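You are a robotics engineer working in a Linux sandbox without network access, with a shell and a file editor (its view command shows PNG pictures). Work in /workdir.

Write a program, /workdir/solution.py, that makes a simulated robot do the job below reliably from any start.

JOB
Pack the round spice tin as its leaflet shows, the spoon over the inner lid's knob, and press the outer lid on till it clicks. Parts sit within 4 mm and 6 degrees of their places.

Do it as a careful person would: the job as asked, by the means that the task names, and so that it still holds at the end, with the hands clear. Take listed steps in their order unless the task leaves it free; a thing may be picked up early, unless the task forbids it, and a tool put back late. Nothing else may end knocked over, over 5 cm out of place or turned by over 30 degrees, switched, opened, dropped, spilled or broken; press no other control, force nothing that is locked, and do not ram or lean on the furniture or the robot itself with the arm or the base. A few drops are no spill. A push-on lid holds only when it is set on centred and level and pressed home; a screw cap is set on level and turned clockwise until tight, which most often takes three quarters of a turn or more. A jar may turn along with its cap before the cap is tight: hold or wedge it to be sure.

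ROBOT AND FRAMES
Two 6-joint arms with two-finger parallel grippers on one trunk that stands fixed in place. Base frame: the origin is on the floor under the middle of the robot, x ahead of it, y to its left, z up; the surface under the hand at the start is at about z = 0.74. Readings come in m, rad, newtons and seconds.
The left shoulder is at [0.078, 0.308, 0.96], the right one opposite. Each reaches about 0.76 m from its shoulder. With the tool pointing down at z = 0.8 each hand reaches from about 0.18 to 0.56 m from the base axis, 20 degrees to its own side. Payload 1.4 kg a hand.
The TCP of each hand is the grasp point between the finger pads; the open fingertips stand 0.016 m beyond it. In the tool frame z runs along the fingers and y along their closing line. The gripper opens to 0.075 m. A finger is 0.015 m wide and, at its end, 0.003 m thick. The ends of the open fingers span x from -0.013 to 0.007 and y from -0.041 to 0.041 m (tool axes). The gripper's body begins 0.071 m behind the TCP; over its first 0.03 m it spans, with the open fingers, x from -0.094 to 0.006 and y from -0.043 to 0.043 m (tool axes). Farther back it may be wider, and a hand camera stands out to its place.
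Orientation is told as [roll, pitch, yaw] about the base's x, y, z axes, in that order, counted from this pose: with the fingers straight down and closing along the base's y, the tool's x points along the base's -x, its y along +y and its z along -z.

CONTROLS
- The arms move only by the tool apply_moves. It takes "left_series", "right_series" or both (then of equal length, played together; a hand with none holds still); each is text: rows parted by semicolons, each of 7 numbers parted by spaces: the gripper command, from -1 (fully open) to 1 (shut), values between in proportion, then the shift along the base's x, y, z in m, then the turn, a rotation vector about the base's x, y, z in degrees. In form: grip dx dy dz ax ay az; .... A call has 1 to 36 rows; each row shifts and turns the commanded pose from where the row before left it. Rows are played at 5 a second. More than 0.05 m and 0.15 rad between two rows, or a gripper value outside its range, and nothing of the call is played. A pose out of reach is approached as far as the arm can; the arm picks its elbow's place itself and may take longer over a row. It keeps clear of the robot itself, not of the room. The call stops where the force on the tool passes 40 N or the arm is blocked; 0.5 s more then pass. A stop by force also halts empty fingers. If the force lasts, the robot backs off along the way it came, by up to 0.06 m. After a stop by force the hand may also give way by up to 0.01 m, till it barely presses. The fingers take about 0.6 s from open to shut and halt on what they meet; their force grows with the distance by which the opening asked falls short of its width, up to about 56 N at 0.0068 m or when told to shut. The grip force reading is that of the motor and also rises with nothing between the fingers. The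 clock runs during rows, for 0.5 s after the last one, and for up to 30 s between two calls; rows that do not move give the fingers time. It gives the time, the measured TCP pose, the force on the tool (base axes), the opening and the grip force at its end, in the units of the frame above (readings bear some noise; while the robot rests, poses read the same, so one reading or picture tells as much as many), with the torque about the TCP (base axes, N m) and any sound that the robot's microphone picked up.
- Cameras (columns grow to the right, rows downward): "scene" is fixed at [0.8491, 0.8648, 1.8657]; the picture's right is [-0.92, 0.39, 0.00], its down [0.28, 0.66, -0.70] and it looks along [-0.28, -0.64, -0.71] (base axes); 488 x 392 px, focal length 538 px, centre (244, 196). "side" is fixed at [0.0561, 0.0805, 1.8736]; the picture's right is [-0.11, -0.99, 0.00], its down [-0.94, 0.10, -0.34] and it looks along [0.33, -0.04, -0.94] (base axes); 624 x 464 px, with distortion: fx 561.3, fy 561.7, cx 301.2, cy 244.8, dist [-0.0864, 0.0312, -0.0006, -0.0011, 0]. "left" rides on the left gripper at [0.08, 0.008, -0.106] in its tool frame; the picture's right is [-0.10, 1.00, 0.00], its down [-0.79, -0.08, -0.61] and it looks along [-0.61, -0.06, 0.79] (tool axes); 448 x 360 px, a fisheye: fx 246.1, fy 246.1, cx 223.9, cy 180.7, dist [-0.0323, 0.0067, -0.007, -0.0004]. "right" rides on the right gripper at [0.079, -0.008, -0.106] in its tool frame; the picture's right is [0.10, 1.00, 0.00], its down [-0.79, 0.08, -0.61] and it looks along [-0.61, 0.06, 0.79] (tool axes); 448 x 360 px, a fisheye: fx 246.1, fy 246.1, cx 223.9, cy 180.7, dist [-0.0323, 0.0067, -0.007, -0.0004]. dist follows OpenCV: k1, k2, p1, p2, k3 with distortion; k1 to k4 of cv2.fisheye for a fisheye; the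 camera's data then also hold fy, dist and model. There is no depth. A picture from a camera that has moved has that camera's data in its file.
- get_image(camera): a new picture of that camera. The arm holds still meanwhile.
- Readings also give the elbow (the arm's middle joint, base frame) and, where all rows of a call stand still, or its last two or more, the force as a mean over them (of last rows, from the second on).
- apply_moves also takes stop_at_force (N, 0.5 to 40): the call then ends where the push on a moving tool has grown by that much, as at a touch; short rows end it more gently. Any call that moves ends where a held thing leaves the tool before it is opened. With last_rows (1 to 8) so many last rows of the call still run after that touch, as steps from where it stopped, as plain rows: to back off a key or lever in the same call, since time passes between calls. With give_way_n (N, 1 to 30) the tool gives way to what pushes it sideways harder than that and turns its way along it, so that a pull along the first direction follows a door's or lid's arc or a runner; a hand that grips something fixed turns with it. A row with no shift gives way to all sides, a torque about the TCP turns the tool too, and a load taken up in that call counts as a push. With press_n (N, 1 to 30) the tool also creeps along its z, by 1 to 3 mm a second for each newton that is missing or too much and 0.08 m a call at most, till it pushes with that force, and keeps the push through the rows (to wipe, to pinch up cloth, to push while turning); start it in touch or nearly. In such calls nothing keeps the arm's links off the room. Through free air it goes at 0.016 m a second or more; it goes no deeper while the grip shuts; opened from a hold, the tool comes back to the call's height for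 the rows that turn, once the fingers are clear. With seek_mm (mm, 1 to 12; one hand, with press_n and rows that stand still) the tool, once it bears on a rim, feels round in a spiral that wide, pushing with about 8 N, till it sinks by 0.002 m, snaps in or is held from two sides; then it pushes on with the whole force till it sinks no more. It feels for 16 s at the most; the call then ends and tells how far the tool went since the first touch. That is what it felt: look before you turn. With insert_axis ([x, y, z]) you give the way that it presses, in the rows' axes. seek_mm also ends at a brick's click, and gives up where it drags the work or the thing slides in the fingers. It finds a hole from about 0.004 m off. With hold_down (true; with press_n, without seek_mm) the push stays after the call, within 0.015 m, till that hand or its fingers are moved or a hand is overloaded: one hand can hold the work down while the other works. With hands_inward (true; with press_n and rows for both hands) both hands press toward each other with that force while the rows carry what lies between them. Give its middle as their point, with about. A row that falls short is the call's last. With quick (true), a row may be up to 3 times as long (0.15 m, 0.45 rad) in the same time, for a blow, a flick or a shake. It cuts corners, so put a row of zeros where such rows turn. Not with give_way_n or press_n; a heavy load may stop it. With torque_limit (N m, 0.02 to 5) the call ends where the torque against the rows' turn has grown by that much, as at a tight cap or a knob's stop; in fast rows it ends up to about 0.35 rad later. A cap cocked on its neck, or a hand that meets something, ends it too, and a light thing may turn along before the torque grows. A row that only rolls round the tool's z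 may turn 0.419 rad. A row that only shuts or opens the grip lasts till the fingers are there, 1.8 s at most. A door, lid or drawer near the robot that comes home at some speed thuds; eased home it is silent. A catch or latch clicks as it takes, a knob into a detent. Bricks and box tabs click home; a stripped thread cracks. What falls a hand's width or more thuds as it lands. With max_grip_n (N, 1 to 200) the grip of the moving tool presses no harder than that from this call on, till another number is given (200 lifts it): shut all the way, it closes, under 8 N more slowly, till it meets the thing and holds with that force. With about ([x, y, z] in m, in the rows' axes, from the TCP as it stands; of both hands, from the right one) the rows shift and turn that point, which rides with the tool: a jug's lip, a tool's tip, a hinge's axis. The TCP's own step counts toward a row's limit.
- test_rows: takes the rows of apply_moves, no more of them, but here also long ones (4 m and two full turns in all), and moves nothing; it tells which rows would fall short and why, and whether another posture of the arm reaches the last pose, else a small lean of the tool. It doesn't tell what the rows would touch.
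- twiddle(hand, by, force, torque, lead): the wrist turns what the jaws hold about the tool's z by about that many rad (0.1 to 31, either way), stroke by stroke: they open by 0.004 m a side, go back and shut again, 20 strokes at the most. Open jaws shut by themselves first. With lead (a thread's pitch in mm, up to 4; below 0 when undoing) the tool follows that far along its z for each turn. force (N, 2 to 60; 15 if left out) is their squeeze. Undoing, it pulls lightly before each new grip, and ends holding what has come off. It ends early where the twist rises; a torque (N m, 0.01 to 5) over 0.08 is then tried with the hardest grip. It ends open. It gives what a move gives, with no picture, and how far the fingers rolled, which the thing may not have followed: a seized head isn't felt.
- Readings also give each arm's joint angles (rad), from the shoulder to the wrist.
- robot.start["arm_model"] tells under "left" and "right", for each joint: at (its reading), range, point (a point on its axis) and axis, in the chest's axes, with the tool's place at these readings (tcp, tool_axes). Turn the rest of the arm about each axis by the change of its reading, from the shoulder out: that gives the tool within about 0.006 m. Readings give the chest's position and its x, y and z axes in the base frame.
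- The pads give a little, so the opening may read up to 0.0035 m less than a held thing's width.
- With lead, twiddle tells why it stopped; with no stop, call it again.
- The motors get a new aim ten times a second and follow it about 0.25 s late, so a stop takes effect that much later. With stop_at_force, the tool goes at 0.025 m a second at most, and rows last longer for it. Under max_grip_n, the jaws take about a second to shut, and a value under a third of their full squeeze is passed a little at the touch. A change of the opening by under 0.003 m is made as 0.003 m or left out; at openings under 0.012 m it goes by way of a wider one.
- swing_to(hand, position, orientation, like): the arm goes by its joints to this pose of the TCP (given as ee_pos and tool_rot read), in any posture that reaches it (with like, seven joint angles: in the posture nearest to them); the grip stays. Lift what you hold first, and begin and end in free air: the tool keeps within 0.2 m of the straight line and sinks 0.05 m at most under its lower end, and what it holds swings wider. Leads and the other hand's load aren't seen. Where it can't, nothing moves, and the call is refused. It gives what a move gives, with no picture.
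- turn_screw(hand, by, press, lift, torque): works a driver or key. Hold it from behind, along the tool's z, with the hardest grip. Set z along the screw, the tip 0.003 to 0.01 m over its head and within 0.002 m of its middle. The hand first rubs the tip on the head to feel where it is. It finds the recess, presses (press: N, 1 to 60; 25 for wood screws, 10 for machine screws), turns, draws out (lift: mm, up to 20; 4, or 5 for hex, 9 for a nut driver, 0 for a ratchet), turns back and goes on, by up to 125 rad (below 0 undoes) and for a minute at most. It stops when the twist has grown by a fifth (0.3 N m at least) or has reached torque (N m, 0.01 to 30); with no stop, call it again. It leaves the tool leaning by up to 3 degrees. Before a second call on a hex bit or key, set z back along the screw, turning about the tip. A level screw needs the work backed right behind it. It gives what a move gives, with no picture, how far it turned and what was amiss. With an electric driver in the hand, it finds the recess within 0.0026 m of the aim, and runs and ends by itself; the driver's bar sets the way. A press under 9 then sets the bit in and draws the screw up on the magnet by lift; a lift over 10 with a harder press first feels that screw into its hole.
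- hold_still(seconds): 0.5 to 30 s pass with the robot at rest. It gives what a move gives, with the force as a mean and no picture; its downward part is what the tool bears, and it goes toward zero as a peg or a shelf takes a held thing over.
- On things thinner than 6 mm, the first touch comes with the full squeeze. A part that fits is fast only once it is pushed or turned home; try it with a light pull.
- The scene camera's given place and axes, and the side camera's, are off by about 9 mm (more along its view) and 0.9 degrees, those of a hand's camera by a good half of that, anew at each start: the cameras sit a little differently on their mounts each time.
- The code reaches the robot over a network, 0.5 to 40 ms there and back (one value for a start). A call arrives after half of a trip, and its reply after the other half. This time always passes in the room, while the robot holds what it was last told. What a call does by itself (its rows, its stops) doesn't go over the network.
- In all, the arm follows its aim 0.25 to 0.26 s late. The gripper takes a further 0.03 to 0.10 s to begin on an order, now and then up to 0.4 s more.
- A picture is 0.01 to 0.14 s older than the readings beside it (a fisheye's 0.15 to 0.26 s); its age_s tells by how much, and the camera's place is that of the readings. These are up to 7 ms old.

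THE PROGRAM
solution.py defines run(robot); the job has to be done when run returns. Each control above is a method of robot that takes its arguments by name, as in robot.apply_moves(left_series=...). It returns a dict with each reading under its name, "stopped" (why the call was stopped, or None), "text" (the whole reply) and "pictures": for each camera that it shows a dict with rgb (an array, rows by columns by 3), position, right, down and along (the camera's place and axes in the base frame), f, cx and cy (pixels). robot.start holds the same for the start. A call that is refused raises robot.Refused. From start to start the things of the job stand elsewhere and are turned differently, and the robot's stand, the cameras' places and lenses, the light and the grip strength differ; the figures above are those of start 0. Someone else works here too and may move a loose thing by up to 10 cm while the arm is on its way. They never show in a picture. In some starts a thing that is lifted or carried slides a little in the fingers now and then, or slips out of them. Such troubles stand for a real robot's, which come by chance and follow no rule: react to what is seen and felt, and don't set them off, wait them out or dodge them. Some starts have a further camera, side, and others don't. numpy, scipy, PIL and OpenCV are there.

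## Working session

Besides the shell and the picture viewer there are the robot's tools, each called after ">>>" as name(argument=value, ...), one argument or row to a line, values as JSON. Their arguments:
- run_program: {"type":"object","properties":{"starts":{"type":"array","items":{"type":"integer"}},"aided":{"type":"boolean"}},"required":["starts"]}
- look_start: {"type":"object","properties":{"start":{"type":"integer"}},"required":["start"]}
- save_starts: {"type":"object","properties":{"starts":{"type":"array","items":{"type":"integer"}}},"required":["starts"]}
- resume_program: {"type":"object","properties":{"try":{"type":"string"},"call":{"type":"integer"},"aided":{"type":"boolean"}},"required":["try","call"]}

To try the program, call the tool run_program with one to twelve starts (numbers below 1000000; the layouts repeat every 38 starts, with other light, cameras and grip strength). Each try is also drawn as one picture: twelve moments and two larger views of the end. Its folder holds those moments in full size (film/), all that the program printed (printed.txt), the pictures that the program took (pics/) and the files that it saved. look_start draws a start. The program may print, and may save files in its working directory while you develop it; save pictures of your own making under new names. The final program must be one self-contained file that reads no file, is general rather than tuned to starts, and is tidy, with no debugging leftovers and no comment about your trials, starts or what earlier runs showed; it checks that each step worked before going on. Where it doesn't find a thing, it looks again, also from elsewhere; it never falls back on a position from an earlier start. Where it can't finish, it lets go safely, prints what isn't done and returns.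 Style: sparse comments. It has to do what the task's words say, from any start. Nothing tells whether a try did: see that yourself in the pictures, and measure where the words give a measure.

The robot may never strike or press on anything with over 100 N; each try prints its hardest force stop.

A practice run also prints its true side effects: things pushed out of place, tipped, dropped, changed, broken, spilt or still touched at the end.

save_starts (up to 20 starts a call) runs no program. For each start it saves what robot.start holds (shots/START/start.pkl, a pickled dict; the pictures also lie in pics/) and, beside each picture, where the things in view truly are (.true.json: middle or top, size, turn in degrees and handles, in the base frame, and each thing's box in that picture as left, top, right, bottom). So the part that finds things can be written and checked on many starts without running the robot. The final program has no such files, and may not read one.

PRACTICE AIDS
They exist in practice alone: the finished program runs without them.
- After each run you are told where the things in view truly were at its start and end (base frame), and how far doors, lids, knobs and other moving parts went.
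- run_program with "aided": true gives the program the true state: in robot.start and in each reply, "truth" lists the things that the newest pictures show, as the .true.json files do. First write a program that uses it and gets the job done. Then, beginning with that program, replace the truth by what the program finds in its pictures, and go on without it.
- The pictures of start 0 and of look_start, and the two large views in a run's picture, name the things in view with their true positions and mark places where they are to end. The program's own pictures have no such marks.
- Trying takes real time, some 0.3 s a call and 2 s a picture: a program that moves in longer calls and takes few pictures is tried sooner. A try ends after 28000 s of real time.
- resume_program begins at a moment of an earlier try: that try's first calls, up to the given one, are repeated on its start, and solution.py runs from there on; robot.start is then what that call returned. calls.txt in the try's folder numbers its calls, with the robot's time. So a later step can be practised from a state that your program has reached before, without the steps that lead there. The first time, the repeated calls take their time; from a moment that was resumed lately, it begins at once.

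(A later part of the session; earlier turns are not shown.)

```bash
cd /workdir && cat src/80_pack.py tools/lib.py tools/replay.py tools/t_plan.py
```

```text
# ---------------------------------------------------------------- the job

RING, FLOOR, TIN_INSIDE = 0.058, 0.004, 0.088
SEATS = {**dict.fromkeys(SPICES, FLOOR), "inner lid": 0.046, "spoon": 0.049, "outer lid": 0.045}
# The leaflet's places around the salt, clockwise from above, and the way that the spoon's bowl points.
BEARINGS = {name: -k * np.pi / 3 for k, name in enumerate(SPICES) if k}
BEARINGS["spoon"] = BEARINGS["coriander"]


class Packing(Handling):
    def ring_turn(self, without=None):
        """The turn of the ring of cups in the tin's frame: as they stand, or at first as suits the arm."""
        ways_out = [cup.local.p[:2] @ rz(BEARINGS[name])[:2, :2] for name, cup in self.scene.spices.items()
                    if name in BEARINGS and name != without and cup.carrier is self.tin]
        if ways_out:
            return bearing(np.sum(ways_out, 0))
        return bearing(self.tin.pose.into(self.tin.pose.p * 2 - shoulder("right"))) - 0.7

    def seat(self, name, counted=False):
        """Where a thing belongs, in the base frame, going by the other cups or with its own place counted."""
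        angle = self.ring_turn(None if counted else name) + BEARINGS.get(name, 0.0)
        xy = RING * along(angle) * (name in BEARINGS and name in SPICES)
        if name == "spoon":
            xy = self.scene.inner.local.p[:2]
        pose = self.tin.pose @ Pose(at(xy, SEATS[name]), rz(angle))
        return Pose(pose.p, rz(bearing(pose.R[:, 0]) if name == "spoon" else 0.0))

    def fetch(self, name):
        """End with the thing in the right hand, held as its seat needs; returns its yaw at the seat."""
        for _ in range(3):
            self.locate("tin")
            carry = plan_carry(self.scene, self.locate(name), self.seat(name))
            self.take(name, carry)
            if carry.spot is None:
                return carry.yaw
            self.set_down(carry.arm, Pose(carry.spot, rz(carry.yaw)))
        raise Trouble("it cannot be taken the right way")

    def pack(self, name):
        arm, yaw = self.right, self.fetch(name)
        thing, planned = arm.load, self.seat(name)

        def goal():
            seat = self.seat(name)
            if self.tin.doubted or norm(seat.p - planned.p) > 0.02:
                raise Trouble("the tin is no longer where it was")
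            return seat if name == "spoon" else Pose(seat.p, rz(yaw))

        if name == "outer lid":
            return self.close(arm, goal)
        edge = (SEATS["inner lid"] + INNER_LID.height if name == "spoon" else TIN.height) - SEATS[name]
        self.go(arm, self.holding(arm, goal().moved((edge + 0.012) * UP)))
        self.watch(arm)
        if name in SPICES:
            inward = at(unit(self.tin.xy - planned.p[:2]), 0) * (name != "salt")
            self.pass_edge(arm, lambda: goal().moved(0.003 * inward), edge, 0.005, 0.0015)
            self.pass_edge(arm, lambda: self.gap(goal()), CUP_HEIGHT, 0.012, 0.001)
        else:
            self.pass_edge(arm, goal, edge, 0.007, 0.0008)
        if self.land(arm, goal, 0.0012, look=name != "inner lid") > 0.007:
            raise Trouble("something is in the way of setting it down")
        self.release(arm, TABLE + SEATS[name], self.tin, 0.006 if name in SPICES else 0.012)

    def gap(self, seat):
        """The place near a seat where a cup has most room between its neighbours and the wall."""
        places = np.vstack([circle(r, 0.0, 16)[:, :2] for r in (0, 0.0007, 0.0014, 0.002, 0.003)]) + seat.p[:2]
        gaps = [TIN_INSIDE - CUP_RADIUS - np.linalg.norm(places - self.tin.xy, axis=1), np.full(len(places), 0.003)]
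        gaps += [np.linalg.norm(places - cup.xy, axis=1) - 2 * CUP_RADIUS for cup in self.scene.cups if cup.carrier is self.tin]
        best = (np.min(gaps, 0) - 0.2 * np.linalg.norm(places - seat.p[:2], axis=1)).argmax()
        return Pose(at(places[best], seat.p[2]), seat.R)

    def offsets(self):
        """How far each packed cup is from its place."""
        return {name: norm(self.seat(name, True).p[:2] - cup.xy) for name, cup in self.scene.spices.items()
                if cup.carrier is self.tin}

    def tidy(self):
        for _ in range(5):
            name, offset = max(self.offsets().items(), key=lambda item: item[1], default=(None, 0.0))
            if offset < 0.0023:
                return
            self.nudge(self.scene.spices[name], lambda: self.seat(name))

    def close(self, arm, goal):
        edge, lid = TIN.height - SEATS["outer lid"], arm.load
        # The lid hides the tin from the camera, so the tin is sighted with the lid held beyond it.
        beyond = at(along(heading_of(arm.hand, self.holding(arm, goal()))), 0)
        views = [self.holding(arm, goal().moved(reach * beyond + 0.035 * UP)) for reach in (0.07, 0.05, 0.03, 0.0)]
        self.go(arm, next((pose for pose in views if arm.strain(pose) < np.inf
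                           and Room(self.scene).gaps([pose], hand_points(arm.width))[0] > 0.005), views[-1]))
        self.watch(arm)
        arm.move(self.holding(arm, goal().moved(0.028 * UP)))
        self.align(arm, lambda: goal().moved((edge + 0.004) * UP), 0.0008)
        aim = np.zeros(3)
        for _ in range(6):
            arm.move(self.holding(arm, goal().moved(aim - 0.006 * UP)))
            self.watch(arm)
            lean = lid.pose.R[:2, 2]
            if lid.pose.p[2] < goal().p[2] + 0.0035 and norm(lean) < 0.03:
                break
            aim = aim - 0.002 * at(unit(lean), 0)
        arm.snapped = False
        for force in (8, 16, 22, 28, 33):
            arm.push(arm.reading.out(FINGERTIP), -force * UP)
            if arm.snapped or arm.stopped:
                break
        arm.push(arm.reading.out(FINGERTIP), np.zeros(3))
        self.release(arm, TABLE + SEATS["outer lid"], self.tin, 0.02)
        if not arm.snapped:
            raise Trouble("it did not click")

    def recover(self, name):
        for arm in self.scene.arms.values():
            if arm.load and abs(arm.width - arm.held_width) < 0.005:
                self.set_down(arm, plan_rest(self.scene, arm))
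            elif arm.load:
                thing, arm.load = arm.load, None
                thing.put(Pose(at(thing.xy, TABLE)), slack(0.01))
                thing.doubted, thing.sightings = True, 0
                arm.open()
                self.locate(name)
            elif arm.grip > 0.9:
                arm.open(arm.width + 0.02)

    def run(self):
        for arm in self.scene.arms.values():
            self.calibrate(arm)
        self.survey(NAMES, thorough=True)
        for name in NAMES[1:]:
            for attempt in range(5):
                try:
                    self.pack(name)
                    if name in SPICES:
                        self.tidy()
                    break
                except Trouble as trouble:
                    print(f"{name}: {trouble}")
                    self.recover(name)
            else:
                return
        self.park(self.right)
import glob,pickle,json,sys,time,os
for _f in sorted(glob.glob('/workdir/src/[0-8]*.py')): exec(compile(open(_f).read(),_f,'exec'))
np.set_printoptions(precision=2,suppress=True,linewidth=200)
sys.path.insert(0,'/workdir/tools')
from sheet import sheet
from PIL import Image
def read_pose(r,h): return Pose(r[h+'_ee_pos'],Rotation.from_euler('xyz',r[h+'_tool_rot']).as_matrix()@DOWN_POSE)
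def start(s): return pickle.load(open(f'/workdir/shots/{s}/start.pkl','rb'))
def truth(s):
    T={}
    for f in glob.glob(f'/workdir/shots/{s}/pics/*.true.json'):
        for t in json.load(open(f))['things']: T[t['name']]=t
    return T
TRUE_NAME={'tin':'round spice tin','inner lid':'flat inner lid','outer lid':'deep outer lid','spoon':'brass spice spoon',**{n:n+' cup' for n in SPICES}}
def canvas(pic,k=2,mask=False):
    im=pic.rgb.copy()
    if mask: im[pic.free==0]=im[pic.free==0]*.6+[0,0,90]
    return cv2.resize(im.astype(np.uint8),None,fx=k,fy=k,interpolation=cv2.INTER_CUBIC)
def dots(im,uv,k=2,col=(255,0,255)):
    for u,v in (uv+.5)*k-.5:
        if 0<=u<im.shape[1]-1 and 0<=v<im.shape[0]-1: im[int(v):int(v)+2,int(u):int(u)+2]=col
def overlay(view,k=2):
    im=canvas(view.picture,k); cam=view.camera
    for t,o in view.parts(view.things): dots(im,view.picture.pixels(cam.into(t.pose.out(o.points))),k,(255,0,255) if view.match.get(t,0)>.45 else (0,255,255))
    return Image.fromarray(im)
class Dummy:
    def __init__(s,st): s.start=st
SHAPES=lambda: {'tin':TIN,'inner lid':INNER_LID,'outer lid':OUTER_LID,'spoon':SPOON,**CUPS}
def restore(sn):
    B=Belief(); B.mean,B.covariance,B.slots=sn['mean'].copy(),sn['cov'].copy(),dict(sn['slots'])
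    A={}
    for h in SIDE:
        a=A[h]=Arm.__new__(Arm); a.belief,a.hand,a.keys,a.q,a.lag,a.width,a.mount,a.load=B,h,[h],sn['q'],sn['lag'],sn['width'],Pose(*sn['mount']),None
    T={n:Thing(B,n,s) for n,s in SHAPES().items()}
    for n,(p,R,c) in sn['things'].items():
        T[n].rest=Pose(p,R); T[n].carrier=A.get(c) or T.get(c)
        if c in A: A[c].load=T[n]
    return View(A[sn['h']],Picture(sn['data']),list(T.values())),T
def snaps(run): return pickle.load(open(f'/workdir/runs/{run}/snaps.pkl','rb'))
def true_pose(n,tr):
    yaw=np.radians(tr['yaw']) if n=='spoon' else 0.
    return Pose(at(np.array(tr['centre'][:2])-.0285*(n=='spoon')*along(yaw),tr['foot_top_z'][0]),rz(yaw))
class Lazy(Picture):
    last=[None]
    def __getattr__(s,n):
        if n not in('rgb','smooth','level'): raise AttributeError(n)
        if s.last[0] is not s: rgb=s.rgb8.astype(np.float32); s.last[:]=[s,dict(rgb=rgb,smooth=cv2.GaussianBlur(rgb,(0,0),.7),level=cv2.GaussianBlur(rgb,(0,0),3.)+14)]
        return s.last[1][n]
def anch(pattern='*'):
    D=[]
    for f in sorted(glob.glob(f'/tmp/anch_{pattern}.pkl')):
        for i,d in enumerate(pickle.load(open(f,'rb'))):
            p=Lazy.__new__(Lazy); p.__dict__=d['pic']; d['pic']=p; d['cam']=Pose(*d['cam']); d['id']=f[10:-4]+':%d'%i; D.append(d)
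    return D
def world(d):
    B=Belief(); W={}
    for n,s in SHAPES().items():
        if TRUE_NAME[n] in d['T']: W[n]=Thing(B,n,s); W[n].put(true_pose(n,d['T'][TRUE_NAME[n]]),slack())
    return W
def unwrap(d,W,n,radii,z,k=180):
    """picture sampled on circles of the thing"""
    P=np.stack([circle(r,z,k) for r in radii]); return sample(d['pic'].rgb,d['pic'].pixels(d['cam'].into(W[n].pose.out(P))))
def crop(d,p,size,k=4):
    C=d['cam'].into(p); uv=d['pic'].pixels(C); h=max(12,size/norm(C)*246); M=np.array([[2*h/200,0,uv[0]-h],[0,2*h/200,uv[1]-h]])
    return cv2.warpAffine(d['pic'].rgb,M,(200,200),flags=cv2.INTER_CUBIC|cv2.WARP_INVERSE_MAP).clip(0,255).astype(np.uint8),M
SH={'tin':TIN,'cup':CUPS['cumin'],'white':CUPS['salt'],**CUPS,'inner':INNER_LID,'outer':OUTER_LID,'spoon':SPOON,'leaflet':LEAFLET}
_logs={}
def log(run):
    if run not in _logs: _logs[run]=pickle.load(open(f'/workdir/runs/{run}/log.pkl','rb'))
    return _logs[run]
_pics={}
def reply(run,call):
    L=log(run)
    if run not in _pics:
        fs=sorted((f for f in glob.glob(f'/workdir/runs/{run}/pics/*.png') if not os.path.basename(f).startswith('000')),key=lambda f:int(os.path.basename(f).split('_')[0]))
        cs=[i for i,l in enumerate(L) if i and l[2].get('pictures')]; assert len(fs)>=len(cs),(len(fs),len(cs)); _pics[run]=dict(zip(cs,fs[len(fs)-len(cs):]))
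    r=dict(L[call][2]); r['pictures']={c:{**p,'rgb':np.array(Image.open(_pics[run][call] if call else f'/workdir/runs/{run}/pics/000_{c}.png').convert('RGB'))} for c,p in r['pictures'].items()}; return r
class Replay:
    def __init__(s,st): s.start=st
    def get_image(s,camera): return s.reply
def scene_of(run,sn):
    rb=Replay(reply(run,0)); S=Scene(rb); B=S.belief; B.mean,B.covariance,B.slots=sn['mean'].copy(),sn['cov'].copy(),dict(sn['slots']); rb.reply=reply(run,sn['call']); by=dict(S.arms); by.update({t.name:t for t in S.things+[S.leaflet]})
    for d in sn['things']:
        if d['key'] not in by: c=by[d['key']]=Thing(B,d['key'],SH[d['shape']]); S.cups.append(c); S.things.append(c)
    for d in sn['things']:
        t=by[d['key']]; t.rest=d['rest'] and Pose(*d['rest']); t.carrier=by.get(d['carrier']); t.doubted,t.sightings,t.colours=d['doubted'],d['sightings'],list(d['colours'])
        if d['name'] in SPICES: S.spices[d['name']]=t; t.shape=CUPS[d['name']]
    for h,d in sn['arms'].items():
        a=S.arms[h]; a.q,a.lag,a.width,a.mount,a.reading,a.load=d['q'],d['lag'],d['width'],Pose(*d['mount']),Pose(*d['reading']),by.get(d['load']); a.target=a.pose
    S.numbers=itertools.count(1000); return S,S.arms[sn['hand']]
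def snap(run,call): return next(s for s in snaps(run) if s['call']>=call)
"""replay.py [-v] [-p patch.py] runs : run the current perception over a logged run, errors against truth"""
from lib import *
import multiprocessing as mp
def replay(run,hook=None,upto=1e9):
    L=log(run); SN=snaps(run); at_call={s['call']:s for s in SN}; rb=Replay(reply(run,0)); S=Scene(rb); out=[]
    for h,a in S.arms.items(): a.mount=Pose(*SN[-1]['arms'][h]['mount'])
    for i,(n,k,r) in enumerate(L):
        if i>upto: break
        nxt=next((s for s in SN if s['call']>=i),None)
        if nxt is None: break
        if n=='apply_moves':
            h='left' if 'left_series' in k else 'right'; arm=S.arms[h]; arm.read(r); g=float(k[h+'_series'].split()[0]); arm.grip=g
            if arm.load: arm.load.loosen(slack(0.0003,0.0003,0.004,0.002))
            if not arm.load and g>.99 and nxt['arms'][h]['load'] and S.get(nxt['target']):
                t=S.get(nxt['target']); grip=min(t.shape.grips,key=lambda x:abs(x.width-arm.width)); S.grasped(arm,t,grip)
            elif arm.load and g<.99:
                d=next((d for d in nxt['things'] if d['name']==nxt['target']),None); tin=bool(d and d['carrier']=='tin')
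                if abs(L[i-1][2].get(h+'_grip_width',arm.held_width)-arm.held_width)>.005: t=arm.load; S.released(arm,TABLE,None); t.doubted=True
                else: S.released(arm,TABLE+(SEATS[nxt['target']] if tin else 0),S.tin if tin else None)
        elif i in at_call:
            sn=at_call[i]; arm=S.arms[sn['hand']]; rb.reply=reply(run,i); v=S.look(arm,'survey' in sn['tag'] or 'locate' in sn['tag'])
            if hook: hook(S,v,sn)
            T=sn['truth']
            if TRUE_NAME['tin'] not in T or not S.tin.known or 'survey' in sn['tag']: continue
            tin=true_pose('tin',T[TRUE_NAME['tin']]); H=rz(heading_of(arm.hand,arm.pose))
            for name in NAMES:
                t=S.spices.get(name) or next((x for x in S.things if x.name==name),None)
                if not t or not t.known or TRUE_NAME[name] not in sn['fresh'] or t not in v.match: continue
                tp=true_pose(name,T[TRUE_NAME[name]]); e=(t.pose.p-S.tin.pose.p-tp.p+tin.p)@H*1000
                Z=t.pose.out(np.vstack([circle(r,z,24)+[x,0,0] for x,r,b,top in t.shape.solids for z in (b,top)])); lo=Z[:,2].min()-t.pose.p[2]; e[2]+=lo*1000; mid=(t.pose.R[:,2]*t.shape.height/2*[1,1,0])@H*1000*(name in SPICES); e+=mid
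                where='held' if t is arm.load else 'packed' if t.carrier else 'table'
                if where=='held' and norm((tp.p-tin.p)[:2])>.08: where='lifted'
                out.append(dict(run=run,call=i,tag=sn['tag'],name=name,where=where,e=e,m=v.match[t],share=v.share[t],miss=v.misses(t),yaw=np.degrees(wrap(bearing(t.pose.R[:,0])-bearing(tp.R[:,0]))),tilt=T[TRUE_NAME[name]]['tilt'],z=(tp.p-tin.p)[2]*1000,etilt=np.degrees(np.arccos(min(1,t.pose.R[2,2]))),pitch=np.degrees(np.arccos(-arm.pose.R[2,2]))))
    return out
def report(O):
    for where in ('held','packed','table'):
        for name in NAMES:
            o=[x for x in O if x['name']==name and x['where']==where and x['share']>.3 and x['tilt']<10 and norm(x['e'])<20]
            if not o or where=='table' and name in list(SPICES)[2:]: continue
            e=np.array([x['e'] for x in o]); print('%-6s %-9s n%3d mean'%(where,name,len(o)),e.mean(0),'sd',e.std(0),'max %.1f'%np.linalg.norm(e[:,:2],axis=1).max(),'m %.2f miss %d'%(np.mean([x['m'] for x in o]),sum(x['miss'] for x in o)),'tilt %.1f est %.1f'%(np.mean([x['tilt'] for x in o]),np.mean([x['etilt'] for x in o])) if where=='held' else '','yaw %.1f'%np.abs([x['yaw'] for x in o]).max() if name=='spoon' else '')
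if __name__=='__main__':
    A=sys.argv[1:]
    if '-p' in A:
        import lib; i=A.index('-p'); exec(open(A[i+1]).read(),lib.__dict__); globals().update({k:v for k,v in lib.__dict__.items() if k[0]!='_'}); del A[i:i+2]
    runs=[os.path.basename(f) for a in A if a[0]!='-' for f in sorted(glob.glob('/workdir/runs/'+a))]
    cv2.setNumThreads(1)
    with mp.Pool(2) as p: O=sum(p.map(replay,runs,1),[])
    pickle.dump(O,open('/tmp/replay.pkl','wb')); report(O)
from lib import *
ORDER=list(SPICES)
def world_scene(s):
    T=truth(s); S=Scene(Dummy(start(s)))
    for h,a in S.arms.items(): p=Picture(start(s)['pictures'][h]); p.cover_gripper(a.mount,a.width); S.__dict__.setdefault('pictures',{})[h]=p
    for t in S.things: t.put(true_pose(t.name,T[TRUE_NAME[t.name]]),slack())
    for n in SPICES:
        c=Thing(S.belief,n,CUP); c.put(true_pose(n,T[TRUE_NAME[n]]),slack()); S.things.append(c); S.cups.append(c); S.spices[n]=c
    L=T.get('spice tin leaflet')
    if L:
        yaw=wrap(2*np.radians(L['yaw']+90))/2 if abs(wrap(2*np.radians(L['yaw']))/2)>np.pi/4 else wrap(2*np.radians(L['yaw']))/2
        S.leaflet.put(Pose(at(np.array(L['centre'][:2])-.0965*along(yaw),TABLE),rz(yaw)),slack())
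    return S
if __name__=='__main__':
  DELTA=np.radians(float(sys.argv[1]))
  for s in map(int,sys.argv[2:]) if sys.argv[2:] else range(38):
    S=world_scene(s); t0=time.time(); out=bearing(S.tin.pose.p-shoulder('right')); txt=[]; tot=0
    ang={n:out+DELTA+np.radians(60*(6-k)) for k,n in enumerate(ORDER)}
    for n in ORDER+['inner lid','spoon','outer lid']:
        t=S.spices.get(n) or {x.name:x for x in S.things}[n]
        z={'inner lid':.046,'spoon':.049,'outer lid':.045}.get(n,.004)
        goal=Pose(at(S.tin.xy+(.058*along(ang[n]) if n in ORDER[1:] else 0),TABLE+z),rz(ang['coriander'] if n=='spoon' else 0))
        w=n[:3]+':'
        for k in range(3):
            try:
                c=plan_carry(S,t,goal); a=c.arm
                for b in S.arms.values(): b.target=Pose([.28,-.41*SIDE[b.hand],.98],tool_axes(-.45*SIDE[b.hand]))
                tool=upright(t)@c.grip.hold(c.turned,c.pitch); a.width=c.grip.opening; plan_route(S,a,tool.moved(.055*UP))
                vis=visible_share(S,a,tool.moved(.055*UP),t)
                if vis<.5: w+='(blind%s)'%('!' if plan_viewpoint(S,a,t.pose.p+t.shape.height*UP) is None else '')
                dest=Pose(goal.p if c.spot is None else c.spot,rz(c.yaw))@c.grip.hold(c.turned if t.shape is SPOON else 0,c.pitch)
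                a.q=inverse(a.hand,tool.moved(.072*UP)); a.target=a.pose; a.width=c.grip.width; t.put(Pose(t.pose.p+.072*UP+a.pose.p-tool.moved(.072*UP).p,t.pose.R),slack(),a); a.load=t
                r=plan_route(S,a,dest.moved((.02 if n in('inner lid','spoon','outer lid') and c.spot is None else .065)*UP)); a.load=None
            except Trouble as e: w+='FAIL '+str(e); S.arms['right'].load=S.arms['left'].load=None; break
            w+='%s%d/%.0f '%(a.hand[0].upper() if c.spot is not None else '',np.degrees(c.pitch),c.cost)
            if c.spot is None: tot+=c.cost; break
            t.put(Pose(c.spot,rz(c.yaw)),slack())
        t.put(goal,slack(),S.tin); txt.append(w)
    print(s,'%.0fs %.0f'%(time.time()-t0,tot),''.join(txt))
```

>>> run_program(
  starts=[0,1,2,5,10,11,14,16],
  aided=true,
)

```text
start 0: the program ran to its end; ended at 483 s after 234 calls; force stops 0; side effects: none; picture: runs/015_start0/film.png
truly, at the start (base frame, m): round spice tin middle [0.487, -0.097, 0.768], turned -86.0 degrees; salt cup middle [0.284, 0.165, 0.761], turned 14.0 degrees; turmeric cup middle [0.335, 0.073, 0.761], turned 174.0 degrees; chilli cup middle [0.558, 0.303, 0.761], turned -73.0 degrees; fenugreek cup middle [0.562, 0.074, 0.761], turned -179.0 degrees; cumin cup middle [0.441, 0.095, 0.761], turned -47.0 degrees; coriander cup middle [0.501, 0.198, 0.761], turned -58.0 degrees; pepper cup middle [0.287, 0.284, 0.761], turned 109.0 degrees; flat inner lid middle [0.35, -0.342, 0.751], turned -161.0 degrees; brass spice spoon middle [0.336, -0.131, 0.747], turned 57.0 degrees; deep outer lid middle [0.619, -0.369, 0.765], turned 43.0 degrees; upright skewer middle [0.575, 0.565, 0.82], turned -90.0 degrees; three-armed handle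 middle [0.637, 0.44, 0.756], turned -90.0 degrees; upright skewer middle [0.645, 0.565, 0.82], turned -90.0 degrees; skewer peg board middle [0.645, 0.565, 0.751], turned -90.0 degrees
truly, at the end (base frame, m): round spice tin middle [0.487, -0.097, 0.768], turned -86.0 degrees; salt cup middle [0.488, -0.096, 0.765], turned -34.0 degrees; turmeric cup middle [0.301, -0.006, 0.761], turned -179.0 degrees; chilli cup middle [0.331, 0.105, 0.798], turned -122.0 degrees; fenugreek cup middle [0.503, -0.154, 0.765], turned -172.0 degrees; cumin cup middle [0.329, 0.108, 0.761], turned 32.0 degrees; coriander cup middle [0.501, 0.198, 0.761], turned -58.0 degrees; pepper cup middle [0.308, 0.053, 0.761], turned 23.0 degrees; flat inner lid middle [0.35, -0.342, 0.751], turned -161.0 degrees; brass spice spoon middle [0.336, -0.131, 0.747], turned 57.0 degrees; deep outer lid middle [0.619, -0.369, 0.765], turned 43.0 degrees
k 2
trouble (np.str_('turmeric'),) there is no clear way for the right hand
DROP pepper 128 [0.31  0.05  0.761] 0 from tin 229
DROP cumin 148 [0.331 0.1   0.761] 0 from tin 249
trouble (np.str_('chilli'), 0.01, 0.07) not found: chilli
ERR inn 280.7 out 302.3 spo 176.3 sal 1.4 fen 1.2 chi 269.5 tur 150.7 pep 188.5 cor 254.9 cum 306.6 spoonyaw 11.3 z 0 0 0
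tin moved 0 nudges 0 calls 235 pics 88 t 483 cpu 43

start 1: the program ran to its end; ended at 406 s after 204 calls; force stops 0; side effects: none; picture: runs/015_start1/film.png
truly, at the start (base frame, m): round spice tin middle [0.446, -0.192, 0.768], turned -78.0 degrees; salt cup middle [0.359, 0.143, 0.761], turned 87.0 degrees; turmeric cup middle [0.328, 0.033, 0.761], turned 90.0 degrees; chilli cup middle [0.571, 0.195, 0.761], turned 98.0 degrees; fenugreek cup middle [0.563, 0.003, 0.761], turned 47.0 degrees; cumin cup middle [0.463, 0.144, 0.761], turned -113.0 degrees; coriander cup middle [0.434, 0.054, 0.761], turned 69.0 degrees; pepper cup middle [0.284, -0.249, 0.761], turned 23.0 degrees; flat inner lid middle [0.397, -0.468, 0.751], turned -90.0 degrees; brass spice spoon middle [0.229, -0.14, 0.747], turned -13.0 degrees; deep outer lid middle [0.606, -0.438, 0.765], turned -3.0 degrees; upright skewer middle [0.525, 0.465, 0.82], turned -90.0 degrees; three-armed handle middle [0.587, 0.34, 0.756], turned -90.0 degrees; upright skewer middle [0.595, 0.465, 0.82], turned -90.0 degrees; skewer peg board middle [0.595, 0.465, 0.751], turned -90.0 degrees; upright skewer middle [0.665, 0.465, 0.82], turned -90.0 degrees
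truly, at the end (base frame, m): round spice tin middle [0.446, -0.192, 0.768], turned -78.0 degrees; salt cup middle [0.449, -0.191, 0.765], turned 48.0 degrees; turmeric cup middle [0.392, -0.166, 0.765], turned -20.0 degrees; chilli cup middle [0.355, -0.025, 0.761], turned 41.0 degrees; fenugreek cup middle [0.452, -0.25, 0.765], turned 68.0 degrees; cumin cup middle [0.258, 0.057, 0.761], turned -65.0 degrees; coriander cup middle [0.401, -0.225, 0.775], turned 59.0 degrees; pepper cup middle [0.276, -0.013, 0.761], turned 63.0 degrees; flat inner lid middle [0.397, -0.468, 0.751], turned -90.0 degrees; brass spice spoon middle [0.229, -0.14, 0.747], turned -13.0 degrees; deep outer lid middle [0.606, -0.438, 0.765], turned -3.0 degrees; upright skewer middle [0.525, 0.465, 0.82], turned -90.0 degrees; spice tin leaflet middle [0.762, -0.089, 0.873], turned -99.0 degrees; upright skewer middle [0.595, 0.465, 0.82], turned -90.0 degrees; three-armed handle middle [0.587, 0.34, 0.756], turned -90.0 degrees; skewer peg board middle [0.595, 0.465, 0.751], turned -90.0 degrees
k 4
trouble ('chilli',) it is no longer where it was
DROP pepper 156 [ 0.276 -0.013  0.761] 0 from tin 246
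DROP cumin 179 [0.258 0.057 0.761] 0 from tin 311
DROP coriander 199 [ 0.401 -0.225  0.775] 64 from tin 55
ERR inn 280.3 out 293.5 spo 251.6 sal 3.2 fen 1.9 chi 204.0 tur 1.9 pep 205.4 cor 113.8 cum 364.6 spoonyaw -47.0 z 0 0 0
tin moved 0 nudges 0 calls 205 pics 66 t 406 cpu 29

start 2: the program ran to its end; ended at 399 s after 209 calls; force stops 0; side effects: none; picture: runs/015_start2/film.png
truly, at the start (base frame, m): round spice tin middle [0.449, -0.074, 0.768], turned -63.0 degrees; salt cup middle [0.272, 0.272, 0.761], turned -86.0 degrees; turmeric cup middle [0.253, 0.048, 0.761], turned -178.0 degrees; chilli cup middle [0.431, 0.188, 0.761], turned -123.0 degrees; fenugreek cup middle [0.265, -0.042, 0.761], turned 130.0 degrees; cumin cup middle [0.457, 0.29, 0.761], turned -13.0 degrees; coriander cup middle [0.525, 0.145, 0.761], turned -30.0 degrees; pepper cup middle [0.261, 0.146, 0.761], turned 145.0 degrees; flat inner lid middle [0.281, -0.323, 0.751], turned -86.0 degrees; brass spice spoon middle [0.221, -0.158, 0.747], turned -17.0 degrees; deep outer lid middle [0.496, -0.339, 0.765], turned 97.0 degrees; upright skewer middle [0.525, 0.565, 0.82], turned -90.0 degrees; three-armed handle middle [0.587, 0.44, 0.756], turned -90.0 degrees; upright skewer middle [0.595, 0.565, 0.82], turned -90.0 degrees; skewer peg board middle [0.595, 0.565, 0.751], turned -90.0 degrees
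truly, at the end (base frame, m): round spice tin middle [0.449, -0.074, 0.768], turned -63.0 degrees; salt cup middle [0.45, -0.073, 0.765], turned -145.0 degrees; turmeric cup middle [0.392, -0.179, 0.761], turned -161.0 degrees; chilli cup middle [0.413, -0.118, 0.765], turned -157.0 degrees; fenugreek cup middle [0.47, -0.128, 0.765], turned 161.0 degrees; cumin cup middle [0.319, 0.034, 0.761], turned 53.0 degrees; coriander cup middle [0.27, -0.063, 0.761], turned -72.0 degrees; pepper cup middle [0.272, 0.153, 0.761], turned 140.0 degrees; flat inner lid middle [0.281, -0.323, 0.751], turned -86.0 degrees; brass spice spoon middle [0.221, -0.158, 0.747], turned -17.0 degrees; deep outer lid middle [0.496, -0.339, 0.765], turned 97.0 degrees; upright skewer middle [0.525, 0.565, 0.82], turned -90.0 degrees; three-armed handle middle [0.587, 0.44, 0.756], turned -90.0 degrees; upright skewer middle [0.595, 0.565, 0.82], turned -90.0 degrees; skewer peg board middle [0.595, 0.565, 0.751], turned -90.0 degrees; spice tin leaflet middle [0.698, -0.006, 0.873], turned -90.0 degrees
k 3
DROP cumin 153 [0.319 0.034 0.761] 0 from tin 169
trouble (np.str_('coriander'),) there is no clear way for the left hand
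DROP turmeric 191 [ 0.392 -0.179  0.761] 0 from tin 119
trouble (np.str_('pepper'), 0.01, 0.07) it slipped from the fingers
ERR inn 300.4 out 269.1 spo 266.2 sal 1.4 fen 0.3 chi 1.2 tur 114.1 pep 233.0 cor 218.2 cum 220.9 spoonyaw -68.0 z 0 0 0
tin moved 0 nudges 0 calls 210 pics 70 t 399 cpu 29

start 5: the program ran to its end; ended at 339 s after 169 calls; force stops 0; side effects: none; picture: runs/015_start5/film.png
truly, at the start (base frame, m): round spice tin middle [0.443, -0.2, 0.768], turned -96.0 degrees; salt cup middle [0.42, 0.086, 0.761], turned -4.0 degrees; turmeric cup middle [0.241, -0.027, 0.761], turned 56.0 degrees; chilli cup middle [0.516, 0.169, 0.761], turned -2.0 degrees; fenugreek cup middle [0.529, -0.032, 0.761], turned 107.0 degrees; cumin cup middle [0.381, 0.187, 0.761], turned -119.0 degrees; coriander cup middle [0.365, -0.01, 0.761], turned -70.0 degrees; pepper cup middle [0.288, 0.092, 0.761], turned 67.0 degrees; flat inner lid middle [0.351, -0.42, 0.751], turned -94.0 degrees; brass spice spoon middle [0.266, -0.249, 0.747], turned -130.0 degrees; deep outer lid middle [0.583, -0.471, 0.765], turned -22.0 degrees
truly, at the end (base frame, m): round spice tin middle [0.444, -0.202, 0.768], turned -96.0 degrees; salt cup middle [0.443, -0.201, 0.765], turned -36.0 degrees; turmeric cup middle [0.284, -0.067, 0.761], turned 56.0 degrees; chilli cup middle [0.451, 0.071, 0.761], turned -16.0 degrees; fenugreek cup middle [0.447, -0.261, 0.765], turned -7.0 degrees; cumin cup middle [0.258, 0.198, 0.761], turned 164.0 degrees; coriander cup middle [0.464, -0.214, 0.807], turned -76.0 degrees; pepper cup middle [0.344, -0.079, 0.766], turned 42.0 degrees; flat inner lid middle [0.351, -0.42, 0.751], turned -94.0 degrees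; brass spice spoon middle [0.266, -0.249, 0.747], turned -130.0 degrees; deep outer lid middle [0.583, -0.471, 0.765], turned -22.0 degrees; spice tin leaflet middle [0.714, -0.054, 0.873], turned -89.0 degrees; upright skewer middle [0.525, 0.465, 0.82], turned -90.0 degrees; upright skewer middle [0.595, 0.465, 0.82], turned -90.0 degrees; three-armed handle middle [0.587, 0.34, 0.756], turned -90.0 degrees; skewer peg board middle [0.595, 0.465, 0.751], turned -90.0 degrees
k 4
trouble ('chilli',) the spot to set it down is taken
trouble ('turmeric',) it is no longer where it was
DROP pepper 123 [ 0.344 -0.079  0.766] 87 from tin 157
DROP cumin 144 [0.258 0.198 0.761] 0 from tin 440
DROP coriander 164 [ 0.464 -0.214  0.807] 0 from tin 24
ERR inn 237.0 out 302.8 spo 161.7 sal 1.4 fen 17.1 chi 295.8 tur 151.5 pep 132.0 cor 45.4 cum 495.7 spoonyaw -146.1 z 0 0 0
tin moved 2 nudges 0 calls 170 pics 56 t 339 cpu 31

start 10: the program ran to its end; ended at 242 s after 127 calls; force stops 0; side effects: none; picture: runs/015_start10/film.png
truly, at the start (base frame, m): round spice tin middle [0.461, -0.097, 0.768], turned -89.0 degrees; salt cup middle [0.419, 0.128, 0.761], turned 82.0 degrees; turmeric cup middle [0.282, -0.139, 0.761], turned -58.0 degrees; chilli cup middle [0.394, 0.269, 0.761], turned -152.0 degrees; fenugreek cup middle [0.503, 0.072, 0.761], turned -89.0 degrees; cumin cup middle [0.299, -0.029, 0.761], turned 47.0 degrees; coriander cup middle [0.506, 0.186, 0.761], turned 97.0 degrees; pepper cup middle [0.611, 0.275, 0.761], turned 101.0 degrees; flat inner lid middle [0.358, -0.364, 0.751], turned -82.0 degrees; brass spice spoon middle [0.258, 0.113, 0.747], turned -37.0 degrees; deep outer lid middle [0.677, -0.337, 0.765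], turned 174.0 degrees; upright skewer middle [0.575, 0.565, 0.82], turned -90.0 degrees; three-armed handle middle [0.637, 0.44, 0.756], turned -90.0 degrees; upright skewer middle [0.645, 0.565, 0.82], turned -90.0 degrees; skewer peg board middle [0.645, 0.565, 0.751], turned -90.0 degrees
truly, at the end (base frame, m): round spice tin middle [0.461, -0.097, 0.768], turned -89.0 degrees; salt cup middle [0.462, -0.097, 0.765], turned 59.0 degrees; turmeric cup middle [0.282, -0.139, 0.761], turned -58.0 degrees; chilli cup middle [0.519, -0.108, 0.771], turned 118.0 degrees; fenugreek cup middle [0.503, 0.072, 0.761], turned -89.0 degrees; cumin cup middle [0.292, -0.038, 0.761], turned 46.0 degrees; coriander cup middle [0.329, 0.004, 0.761], turned 159.0 degrees; pepper cup middle [0.325, 0.197, 0.767], turned 128.0 degrees; flat inner lid middle [0.358, -0.364, 0.751], turned -82.0 degrees; brass spice spoon middle [0.258, 0.113, 0.747], turned -37.0 degrees; deep outer lid middle [0.677, -0.337, 0.765], turned 174.0 degrees; spice tin leaflet middle [0.723, 0.007, 0.873], turned -90.0 degrees; upright skewer middle [0.575, 0.565, 0.82], turned -90.0 degrees; three-armed handle middle [0.637, 0.44, 0.756], turned -90.0 degrees; upright skewer middle [0.645, 0.565, 0.82], turned -90.0 degrees; skewer peg board middle [0.645, 0.565, 0.751], turned -90.0 degrees
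k 1
DROP pepper 69 [0.325 0.197 0.767] 87 from tin 323
DROP coriander 89 [0.336 0.01  0.761] 0 from tin 163
trouble (np.str_('coriander'),) there is no clear way for the left hand
trouble (np.str_('turmeric'),) there is no clear way for the left hand
DROP chilli 122 [ 0.519 -0.108  0.771] 87 from tin 60
ERR inn 286.2 out 322.9 spo 320.3 sal 1.0 fen 125.1 chi 1.0 tur 198.5 pep 351.9 cor 117.3 cum 149.9 spoonyaw 153.7 z 0 0 0
tin moved 0 nudges 0 calls 128 pics 41 t 242 cpu 22

start 11: the program ran to its end; ended at 399 s after 204 calls; force stops 0; side effects: none; picture: runs/015_start11/film.png
truly, at the start (base frame, m): round spice tin middle [0.456, -0.128, 0.768], turned -98.0 degrees; salt cup middle [0.404, 0.222, 0.761], turned 151.0 degrees; turmeric cup middle [0.364, 0.039, 0.761], turned 44.0 degrees; chilli cup middle [0.565, 0.236, 0.761], turned -55.0 degrees; fenugreek cup middle [0.488, 0.057, 0.761], turned -107.0 degrees; cumin cup middle [0.318, 0.216, 0.761], turned -176.0 degrees; coriander cup middle [0.587, 0.103, 0.761], turned 90.0 degrees; pepper cup middle [0.259, 0.082, 0.761], turned -23.0 degrees; flat inner lid middle [0.274, -0.392, 0.751], turned -90.0 degrees; brass spice spoon middle [0.247, -0.187, 0.747], turned 111.0 degrees; deep outer lid middle [0.501, -0.4, 0.765], turned -88.0 degrees; upright skewer middle [0.525, 0.515, 0.82], turned -90.0 degrees; three-armed handle middle [0.587, 0.39, 0.756], turned -90.0 degrees; upright skewer middle [0.595, 0.515, 0.82], turned -90.0 degrees; skewer peg board middle [0.595, 0.515, 0.751], turned -90.0 degrees; upright skewer middle [0.665, 0.515, 0.82], turned -90.0 degrees
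truly, at the end (base frame, m): round spice tin middle [0.456, -0.128, 0.768], turned -98.0 degrees; salt cup middle [0.459, -0.128, 0.765], turned 38.0 degrees; turmeric cup middle [0.394, -0.017, 0.761], turned 131.0 degrees; chilli cup middle [0.204, -0.073, 0.761], turned -20.0 degrees; fenugreek cup middle [0.47, -0.185, 0.765], turned -130.0 degrees; cumin cup middle [0.298, 0.125, 0.761], turned -123.0 degrees; coriander cup middle [0.467, -0.147, 0.807], turned 72.0 degrees; pepper cup middle [0.259, 0.082, 0.761], turned -23.0 degrees; flat inner lid middle [0.274, -0.392, 0.751], turned -90.0 degrees; brass spice spoon middle [0.247, -0.187, 0.747], turned 111.0 degrees; deep outer lid middle [0.501, -0.4, 0.765], turned -88.0 degrees; spice tin leaflet middle [0.742, -0.118, 0.873], turned -91.0 degrees; three-armed handle middle [0.587, 0.39, 0.756], turned -90.0 degrees; upright skewer middle [0.595, 0.515, 0.82], turned -90.0 degrees; skewer peg board middle [0.595, 0.515, 0.751], turned -90.0 degrees; upright skewer middle [0.665, 0.515, 0.82], turned -90.0 degrees
k 2
DROP chilli 127 [ 0.204 -0.073  0.761] 0 from tin 259
DROP turmeric 145 [ 0.394 -0.017  0.761] 0 from tin 127
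trouble (np.str_('turmeric'),) there is no clear way for the left hand
DROP cumin 161 [0.298 0.125 0.761] 0 from tin 299
DROP coriander 199 [ 0.467 -0.147  0.807] 0 from tin 22
ERR inn 320.7 out 275.7 spo 216.4 sal 3.0 fen 22.0 chi 212.6 tur 77.1 pep 255.5 cor 59.1 cum 353.3 spoonyaw 88.9 z 0 0 0
tin moved 0 nudges 0 calls 205 pics 67 t 399 cpu 29

start 14: the program ran to its end; ended at 555 s after 288 calls; force stops 0; side effects: none; picture: runs/015_start14/film.png
truly, at the start (base frame, m): round spice tin middle [0.466, -0.086, 0.768], turned 6.0 degrees; salt cup middle [0.27, -0.002, 0.761], turned 88.0 degrees; turmeric cup middle [0.278, 0.125, 0.761], turned 117.0 degrees; chilli cup middle [0.618, 0.267, 0.761], turned 23.0 degrees; fenugreek cup middle [0.57, 0.082, 0.761], turned 80.0 degrees; cumin cup middle [0.516, 0.201, 0.761], turned 8.0 degrees; coriander cup middle [0.612, 0.181, 0.761], turned -8.0 degrees; pepper cup middle [0.37, 0.138, 0.761], turned -86.0 degrees; flat inner lid middle [0.329, -0.354, 0.751], turned -92.0 degrees; brass spice spoon middle [0.381, 0.231, 0.747], turned -135.0 degrees; deep outer lid middle [0.57, -0.336, 0.765], turned -94.0 degrees; upright skewer middle [0.575, 0.565, 0.82], turned -90.0 degrees; three-armed handle middle [0.637, 0.44, 0.756], turned -90.0 degrees; upright skewer middle [0.645, 0.565, 0.82], turned -90.0 degrees; skewer peg board middle [0.645, 0.565, 0.751], turned -90.0 degrees
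truly, at the end (base frame, m): round spice tin middle [0.466, -0.086, 0.768], turned 6.0 degrees; salt cup middle [0.466, -0.086, 0.765], turned 51.0 degrees; turmeric cup middle [0.409, -0.074, 0.765], turned 27.0 degrees; chilli cup middle [0.428, -0.129, 0.765], turned -71.0 degrees; fenugreek cup middle [0.484, -0.14, 0.765], turned 83.0 degrees; cumin cup middle [0.341, 0.031, 0.798], turned -28.0 degrees; coriander cup middle [0.338, 0.033, 0.761], turned 52.0 degrees; pepper cup middle [0.447, -0.031, 0.765], turned -46.0 degrees; flat inner lid middle [0.329, -0.354, 0.751], turned -92.0 degrees; brass spice spoon middle [0.381, 0.231, 0.747], turned -135.0 degrees; deep outer lid middle [0.57, -0.336, 0.765], turned -94.0 degrees
k 5
DROP coriander 210 [0.337 0.034 0.761] 0 from tin 174
trouble (np.str_('coriander'),) there is no clear way for the left hand
trouble (np.str_('cumin'), 0.01, 0.07) not found: cumin
ERR inn 301.0 out 270.8 spo 343.3 sal 0.0 fen 1.1 chi 0.6 tur 0.5 pep 0.6 cor 182.7 cum 222.7 spoonyaw 176.5 z 0 0 0
tin moved 0 nudges 0 calls 289 pics 101 t 555 cpu 41

start 16: the program ran to its end; ended at 435 s after 236 calls; force stops 0; side effects: none; picture: runs/015_start16/film.png
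truly, at the start (base frame, m): round spice tin middle [0.452, -0.101, 0.768], turned -173.0 degrees; salt cup middle [0.4, 0.193, 0.761], turned -91.0 degrees; turmeric cup middle [0.353, 0.104, 0.761], turned 102.0 degrees; chilli cup middle [0.507, 0.306, 0.761], turned -168.0 degrees; fenugreek cup middle [0.322, 0.185, 0.761], turned -171.0 degrees; cumin cup middle [0.393, 0.267, 0.761], turned 94.0 degrees; coriander cup middle [0.51, 0.11, 0.761], turned -111.0 degrees; pepper cup middle [0.287, -0.14, 0.761], turned 100.0 degrees; flat inner lid middle [0.378, -0.32, 0.751], turned -88.0 degrees; brass spice spoon middle [0.231, -0.041, 0.747], turned -117.0 degrees; deep outer lid middle [0.665, -0.364, 0.765], turned 168.0 degrees; upright skewer middle [0.575, 0.565, 0.82], turned -90.0 degrees; three-armed handle middle [0.637, 0.44, 0.756], turned -90.0 degrees; upright skewer middle [0.645, 0.565, 0.82], turned -90.0 degrees
truly, at the end (base frame, m): round spice tin middle [0.452, -0.101, 0.768], turned -173.0 degrees; salt cup middle [0.293, 0.034, 0.761], turned -104.0 degrees; turmeric cup middle [0.396, -0.087, 0.765], turned 20.0 degrees; chilli cup middle [0.411, -0.142, 0.765], turned 132.0 degrees; fenugreek cup middle [0.468, -0.158, 0.765], turned 46.0 degrees; cumin cup middle [0.508, -0.087, 0.765], turned 17.0 degrees; coriander cup middle [0.268, 0.106, 0.761], turned -45.0 degrees; pepper cup middle [0.438, -0.045, 0.765], turned 139.0 degrees; flat inner lid middle [0.378, -0.32, 0.751], turned -88.0 degrees; brass spice spoon middle [0.231, -0.041, 0.747], turned -117.0 degrees; deep outer lid middle [0.665, -0.364, 0.765], turned 168.0 degrees; spice tin leaflet middle [0.801, 0.024, 0.873], turned -106.0 degrees; upright skewer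 middle [0.575, 0.565, 0.82], turned -90.0 degrees; three-armed handle middle [0.637, 0.44, 0.756], turned -90.0 degrees; upright skewer middle [0.645, 0.565, 0.82], turned -90.0 degrees
k 5
trouble ('salt',) it slipped from the fingers
DROP coriander 194 [0.268 0.106 0.761] 0 from tin 279
DROP cumin 231 [ 0.508 -0.087  0.765] 0 from tin 57
ERR inn 231.2 out 338.4 spo 224.9 sal 208.6 fen 5.4 chi 5.9 tur 4.9 pep 6.8 cor 273.8 cum 23.3 spoonyaw -167.8 z 0 0 0
tin moved 0 nudges 0 calls 237 pics 78 t 435 cpu 35
```

```bash
cd /workdir && cat tools/tr.sh tools/show.py; for s in 0 2 10 11 14 5; do echo == $s; grep -n -B4 -A1 '>> trouble' runs/015_start$s/trace.txt | cut -c1-190; done
```

```text
#!/bin/bash
# tr.sh RUN from to [nomv]
awk -v a=$2 -v b=$3 '$1+0>=a && $1+0<=b && $1 ~ /^[0-9]+$/' /workdir/runs/$1/trace.txt | { if [ -n "$4" ]; then grep -v '   mv '; else cat; fi; } | cut -c1-175
"""show.py [-r raw] RUN:call,call ...  -> view/a.png (current code replayed on the stored state)"""
from lib import *
ims=[];labs=[]; raw='-r' in sys.argv
for a in sys.argv[1:]:
    if a[0]=='-': continue
    run,calls=a.split(':'); SN=snaps(run)
    for c in calls.split(','):
        sn=next(s for s in SN if s['call']>=int(c)); S,arm=scene_of(run,sn); v=S.look(arm,'-s' in sys.argv); nm={c:n for n,c in S.spices.items()}
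        ims.append(Image.fromarray(canvas(v.picture)) if raw else overlay(v)); labs.append(f"{run}:{sn['call']}")
        print(labs[-1],' '.join('%s %.2f/%.1f'%(nm.get(t,t.name)[:5],m,v.share[t]) for t,m in v.match.items()))
cols=2 if len(ims)<=4 else 3; sheet(ims,'/workdir/view/a.png',cols,.8 if cols==2 else .6,labs)
== 0
94-100 r check<take<grab        turme est[-152.6 170.4   0.2] m1.00/0.93 err[ -0.6   0.4   0.2] t0 F[ -0.3   1.0  -0.1] w74.9 0.2s 
95-101   mv take miss [  0.8   0.3  -0.1] z 35 Fz -0.2
96-103   mv take miss [ -1.1   0.3  -1.9] z 70 Fz -1.8
97-104 r take<grab              turme est[-153.3 169.9  69.5] m1.00/0.98 tilt0.8 err[  0.7   0.9  -0.5] t1 F[  0.3   0.2  -1.8] w54.0 0.3s 
98:104 >> trouble (np.str_('turmeric'),) there is no clear way for the right hand
99-105   mv travel miss [ -1.5  -1.1  -0.1] z 55 Fz 0.3
--
216-231   mv travel miss [  0.2  -2.3   1.0] z 207 Fz -0.8
217-232 l survey<locate<fetch    chill est[-164.2 205.0   0.5] m-1.00/0.93 err[ -8.2   3.0 -18.5] t43 F[ -1.7   1.0  -0.8] w71.4 0.3s 
218-233   mv travel miss [ -1.0  -0.0   0.9] z 206 Fz 0.8
219-234 l survey<locate<fetch    chill est[-164.2 205.0   0.5] m0.22/1.00 err[ -8.2   3.0 -18.5] t43 F[  2.6  -1.2   0.8] w71.4 0.5s ?chill:0.22
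220:234 >> trouble (np.str_('chilli'), 0.01, 0.07) not found: chilli
221-234 >> ERR inn 280.7 out 302.3 spo 176.3 sal 1.4 fen 1.2 chi 269.5 tur 150.7 pep 188.5 cor 254.9 cum 306.6 spoonyaw 11.3 z 0 0 0
== 2
150-163 l check<take<grab        coria est[ 74.5 218.9   0.4] m0.71/0.84 err[ -1.5  -0.1   0.4] t0 F[  0.3   0.2   1.2] w75.2 0.1s 
151-164   mv take miss [  0.2  -0.4  -0.4] z 35 Fz 1.0
152-166   mv take miss [ -1.3  -0.3  -2.7] z 69 Fz -1.2
153-167 l take<grab              coria est[ 73.5 219.8  69.4] m1.00/0.97 tilt0.1 err[ -0.5  -0.2   0.4] t0 F[ -0.1   0.2  -1.2] w53.6 0.2s 
154:167 >> trouble (np.str_('coriander'),) there is no clear way for the left hand
155-168   mv travel miss [ -2.7  -2.5  -2.0] z 53 Fz 0.2
--
183-200   mv take miss [ -1.3   0.9  -2.3] z 48 Fz 0.4
184-201 r check<take<fetch       peppe est[-187.9 219.0   0.3] m0.77/-1.00 err[  0.1  -1.0   0.3] t0 F[  0.2   0.2   0.4] w74.4 0.1s 
185-202   mv take miss [ -0.3   0.2  -0.7] z 34 Fz -0.5
186-204 !! stopped in row 7 (right hand): the held thing left the tool; the commanded pose is now the measured one ['stopped in row 7 (right hand): the held thing left the tool; the commande
187:204 >> trouble (np.str_('pepper'), 0.01, 0.07) it slipped from the fingers
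188-206   mv travel miss [  1.7  -3.7   1.2] z 134 Fz -0.3
== 10
78- 84   mv travel miss [ -2.1   1.1  -6.4] z 35 Fz -1.1
79- 85 l topple<tried           coria est[-108.6 125.9  35.0] m0.94/0.78 tilt46.7 err[-10.6 -13.1  26.0] t47 F[  0.2   1.0  -1.1] w54.4 0.2s 
80- 87   mv photos miss [ -0.2  -0.2   1.6] z 129 Fz -0.7
81- 88 >> DROP coriander 89 [0.336 0.01  0.761] 0 from tin 163
82: 88 >> trouble (np.str_('coriander'),) there is no clear way for the left hand
83: 89 >> trouble (np.str_('turmeric'),) there is no clear way for the left hand
84- 89 PLAN chilli left cost 4.5 pitch 8 turned -5 yaw -48 x 0.000 spot [0.375 0.055 0.74 ]
== 11
128-140   mv travel miss [ -1.5   0.9  -4.8] z 37 Fz -0.4
129-141 l topple<tried           turme est[-42.3 140.1  39.0] m0.88/0.91 tilt46.4 err[ -9.3 -11.9  25.0] t48 F[  0.1  -0.4  -0.4] w54.6 0.2s 
130-143   mv photos miss [  0.1   0.6   1.8] z 132 Fz -0.4
131-144 >> DROP turmeric 145 [ 0.394 -0.017  0.761] 0 from tin 127
132:144 >> trouble (np.str_('turmeric'),) there is no clear way for the left hand
133-146   mv travel miss [  0.1  -0.5   2.5] z 92 Fz 0.2
== 14
190-205   mv travel miss [  0.9   1.6  -1.7] z 48 Fz -0.3
191-206 l topple<tried           coria est[-121.0 128.5  49.9] m1.00/0.80 tilt65.7 err[-16.0 -12.5  28.9] t66 F[  0.1   0.5  -0.3] w55.0 0.3s 
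192-208   mv photos miss [  0.4   0.1   2.3] z 135 Fz 0.4
193-209 >> DROP coriander 210 [0.337 0.034 0.761] 0 from tin 174
194:209 >> trouble (np.str_('coriander'),) there is no clear way for the left hand
195-209 PLAN cumin left cost 6.1 pitch 8 turned -12 yaw -44 x 0.000 spot [0.33 0.04 0.74]
--
268-285   mv travel miss [ -0.6  -0.7   2.1] z 187 Fz 0.6
269-286 l survey<locate<fetch    cumin est[-140.0 129.0   0.6] m-1.00/-1.00 err[-15.0  12.0 -24.4] t37 F[  1.4  -1.1   0.6] w71.4 0.0s 
270-287   mv travel miss [ -0.5  -1.8  -1.3] z 212 Fz -1.3
271-288 l survey<locate<fetch    cumin est[-140.0 129.0   0.6] m0.23/0.91 err[-15.0  12.0 -24.4] t37 F[ -1.7   1.9  -1.3] w71.4 0.6s ?cumin:0.23 ?coria:0.38
272:288 >> trouble (np.str_('cumin'), 0.01, 0.07) not found: cumin
273-288 >> ERR inn 301.0 out 270.8 spo 343.3 sal 0.0 fen 1.1 chi 0.6 tur 0.5 pep 0.6 cor 182.7 cum 222.7 spoonyaw 176.5 z 0 0 0
== 5
87- 91   mv take miss [ -1.4   0.3  -2.3] z 70 Fz -2.1
88- 92 l take<fetch             chill est[ 70.9 369.2  72.8] m0.88/0.91 tilt0.7 err[ -1.1  -1.8   1.8] t0 F[  0.0  -0.3  -2.1] w53.3 0.1s 
89- 93   mv travel miss [ -1.4  -3.1  -2.0] z 53 Fz -0.3
90- 94 l set_down<fetch         chill est[-25.9 195.6  53.7] m0.91/0.82 tilt0.7 err[ -1.9   0.6   3.7] t2 F[  0.4  -0.5  -0.3] w53.3 0.2s 
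91: 94 >> trouble ('chilli',) the spot to set it down is taken
92- 95   mv travel miss [ -1.7   0.5  -3.0] z 53 Fz -0.2
--
101-105   mv travel miss [  1.7   0.3  -4.8] z 85 Fz 0.3
102-106 r check<take<fetch       turme est[-201.3 173.1   0.4] m0.81/0.87 err[  0.7  -0.9   0.4] t0 F[ -0.3  -1.7   0.3] w74.9 0.1s 
103-107   mv take miss [  1.2  -0.2  -2.0] z 48 Fz 0.0
104-108 r check<take<fetch       turme est[-158.8 133.5   0.3] m0.97/0.97 err[  0.2  -0.5   0.3] t0 F[  0.7  -0.1   0.0] w74.9 0.6s 
105:108 >> trouble ('turmeric',) it is no longer where it was
106-110   mv travel miss [  0.0  -0.5  -0.5] z 90 Fz 0.7
```

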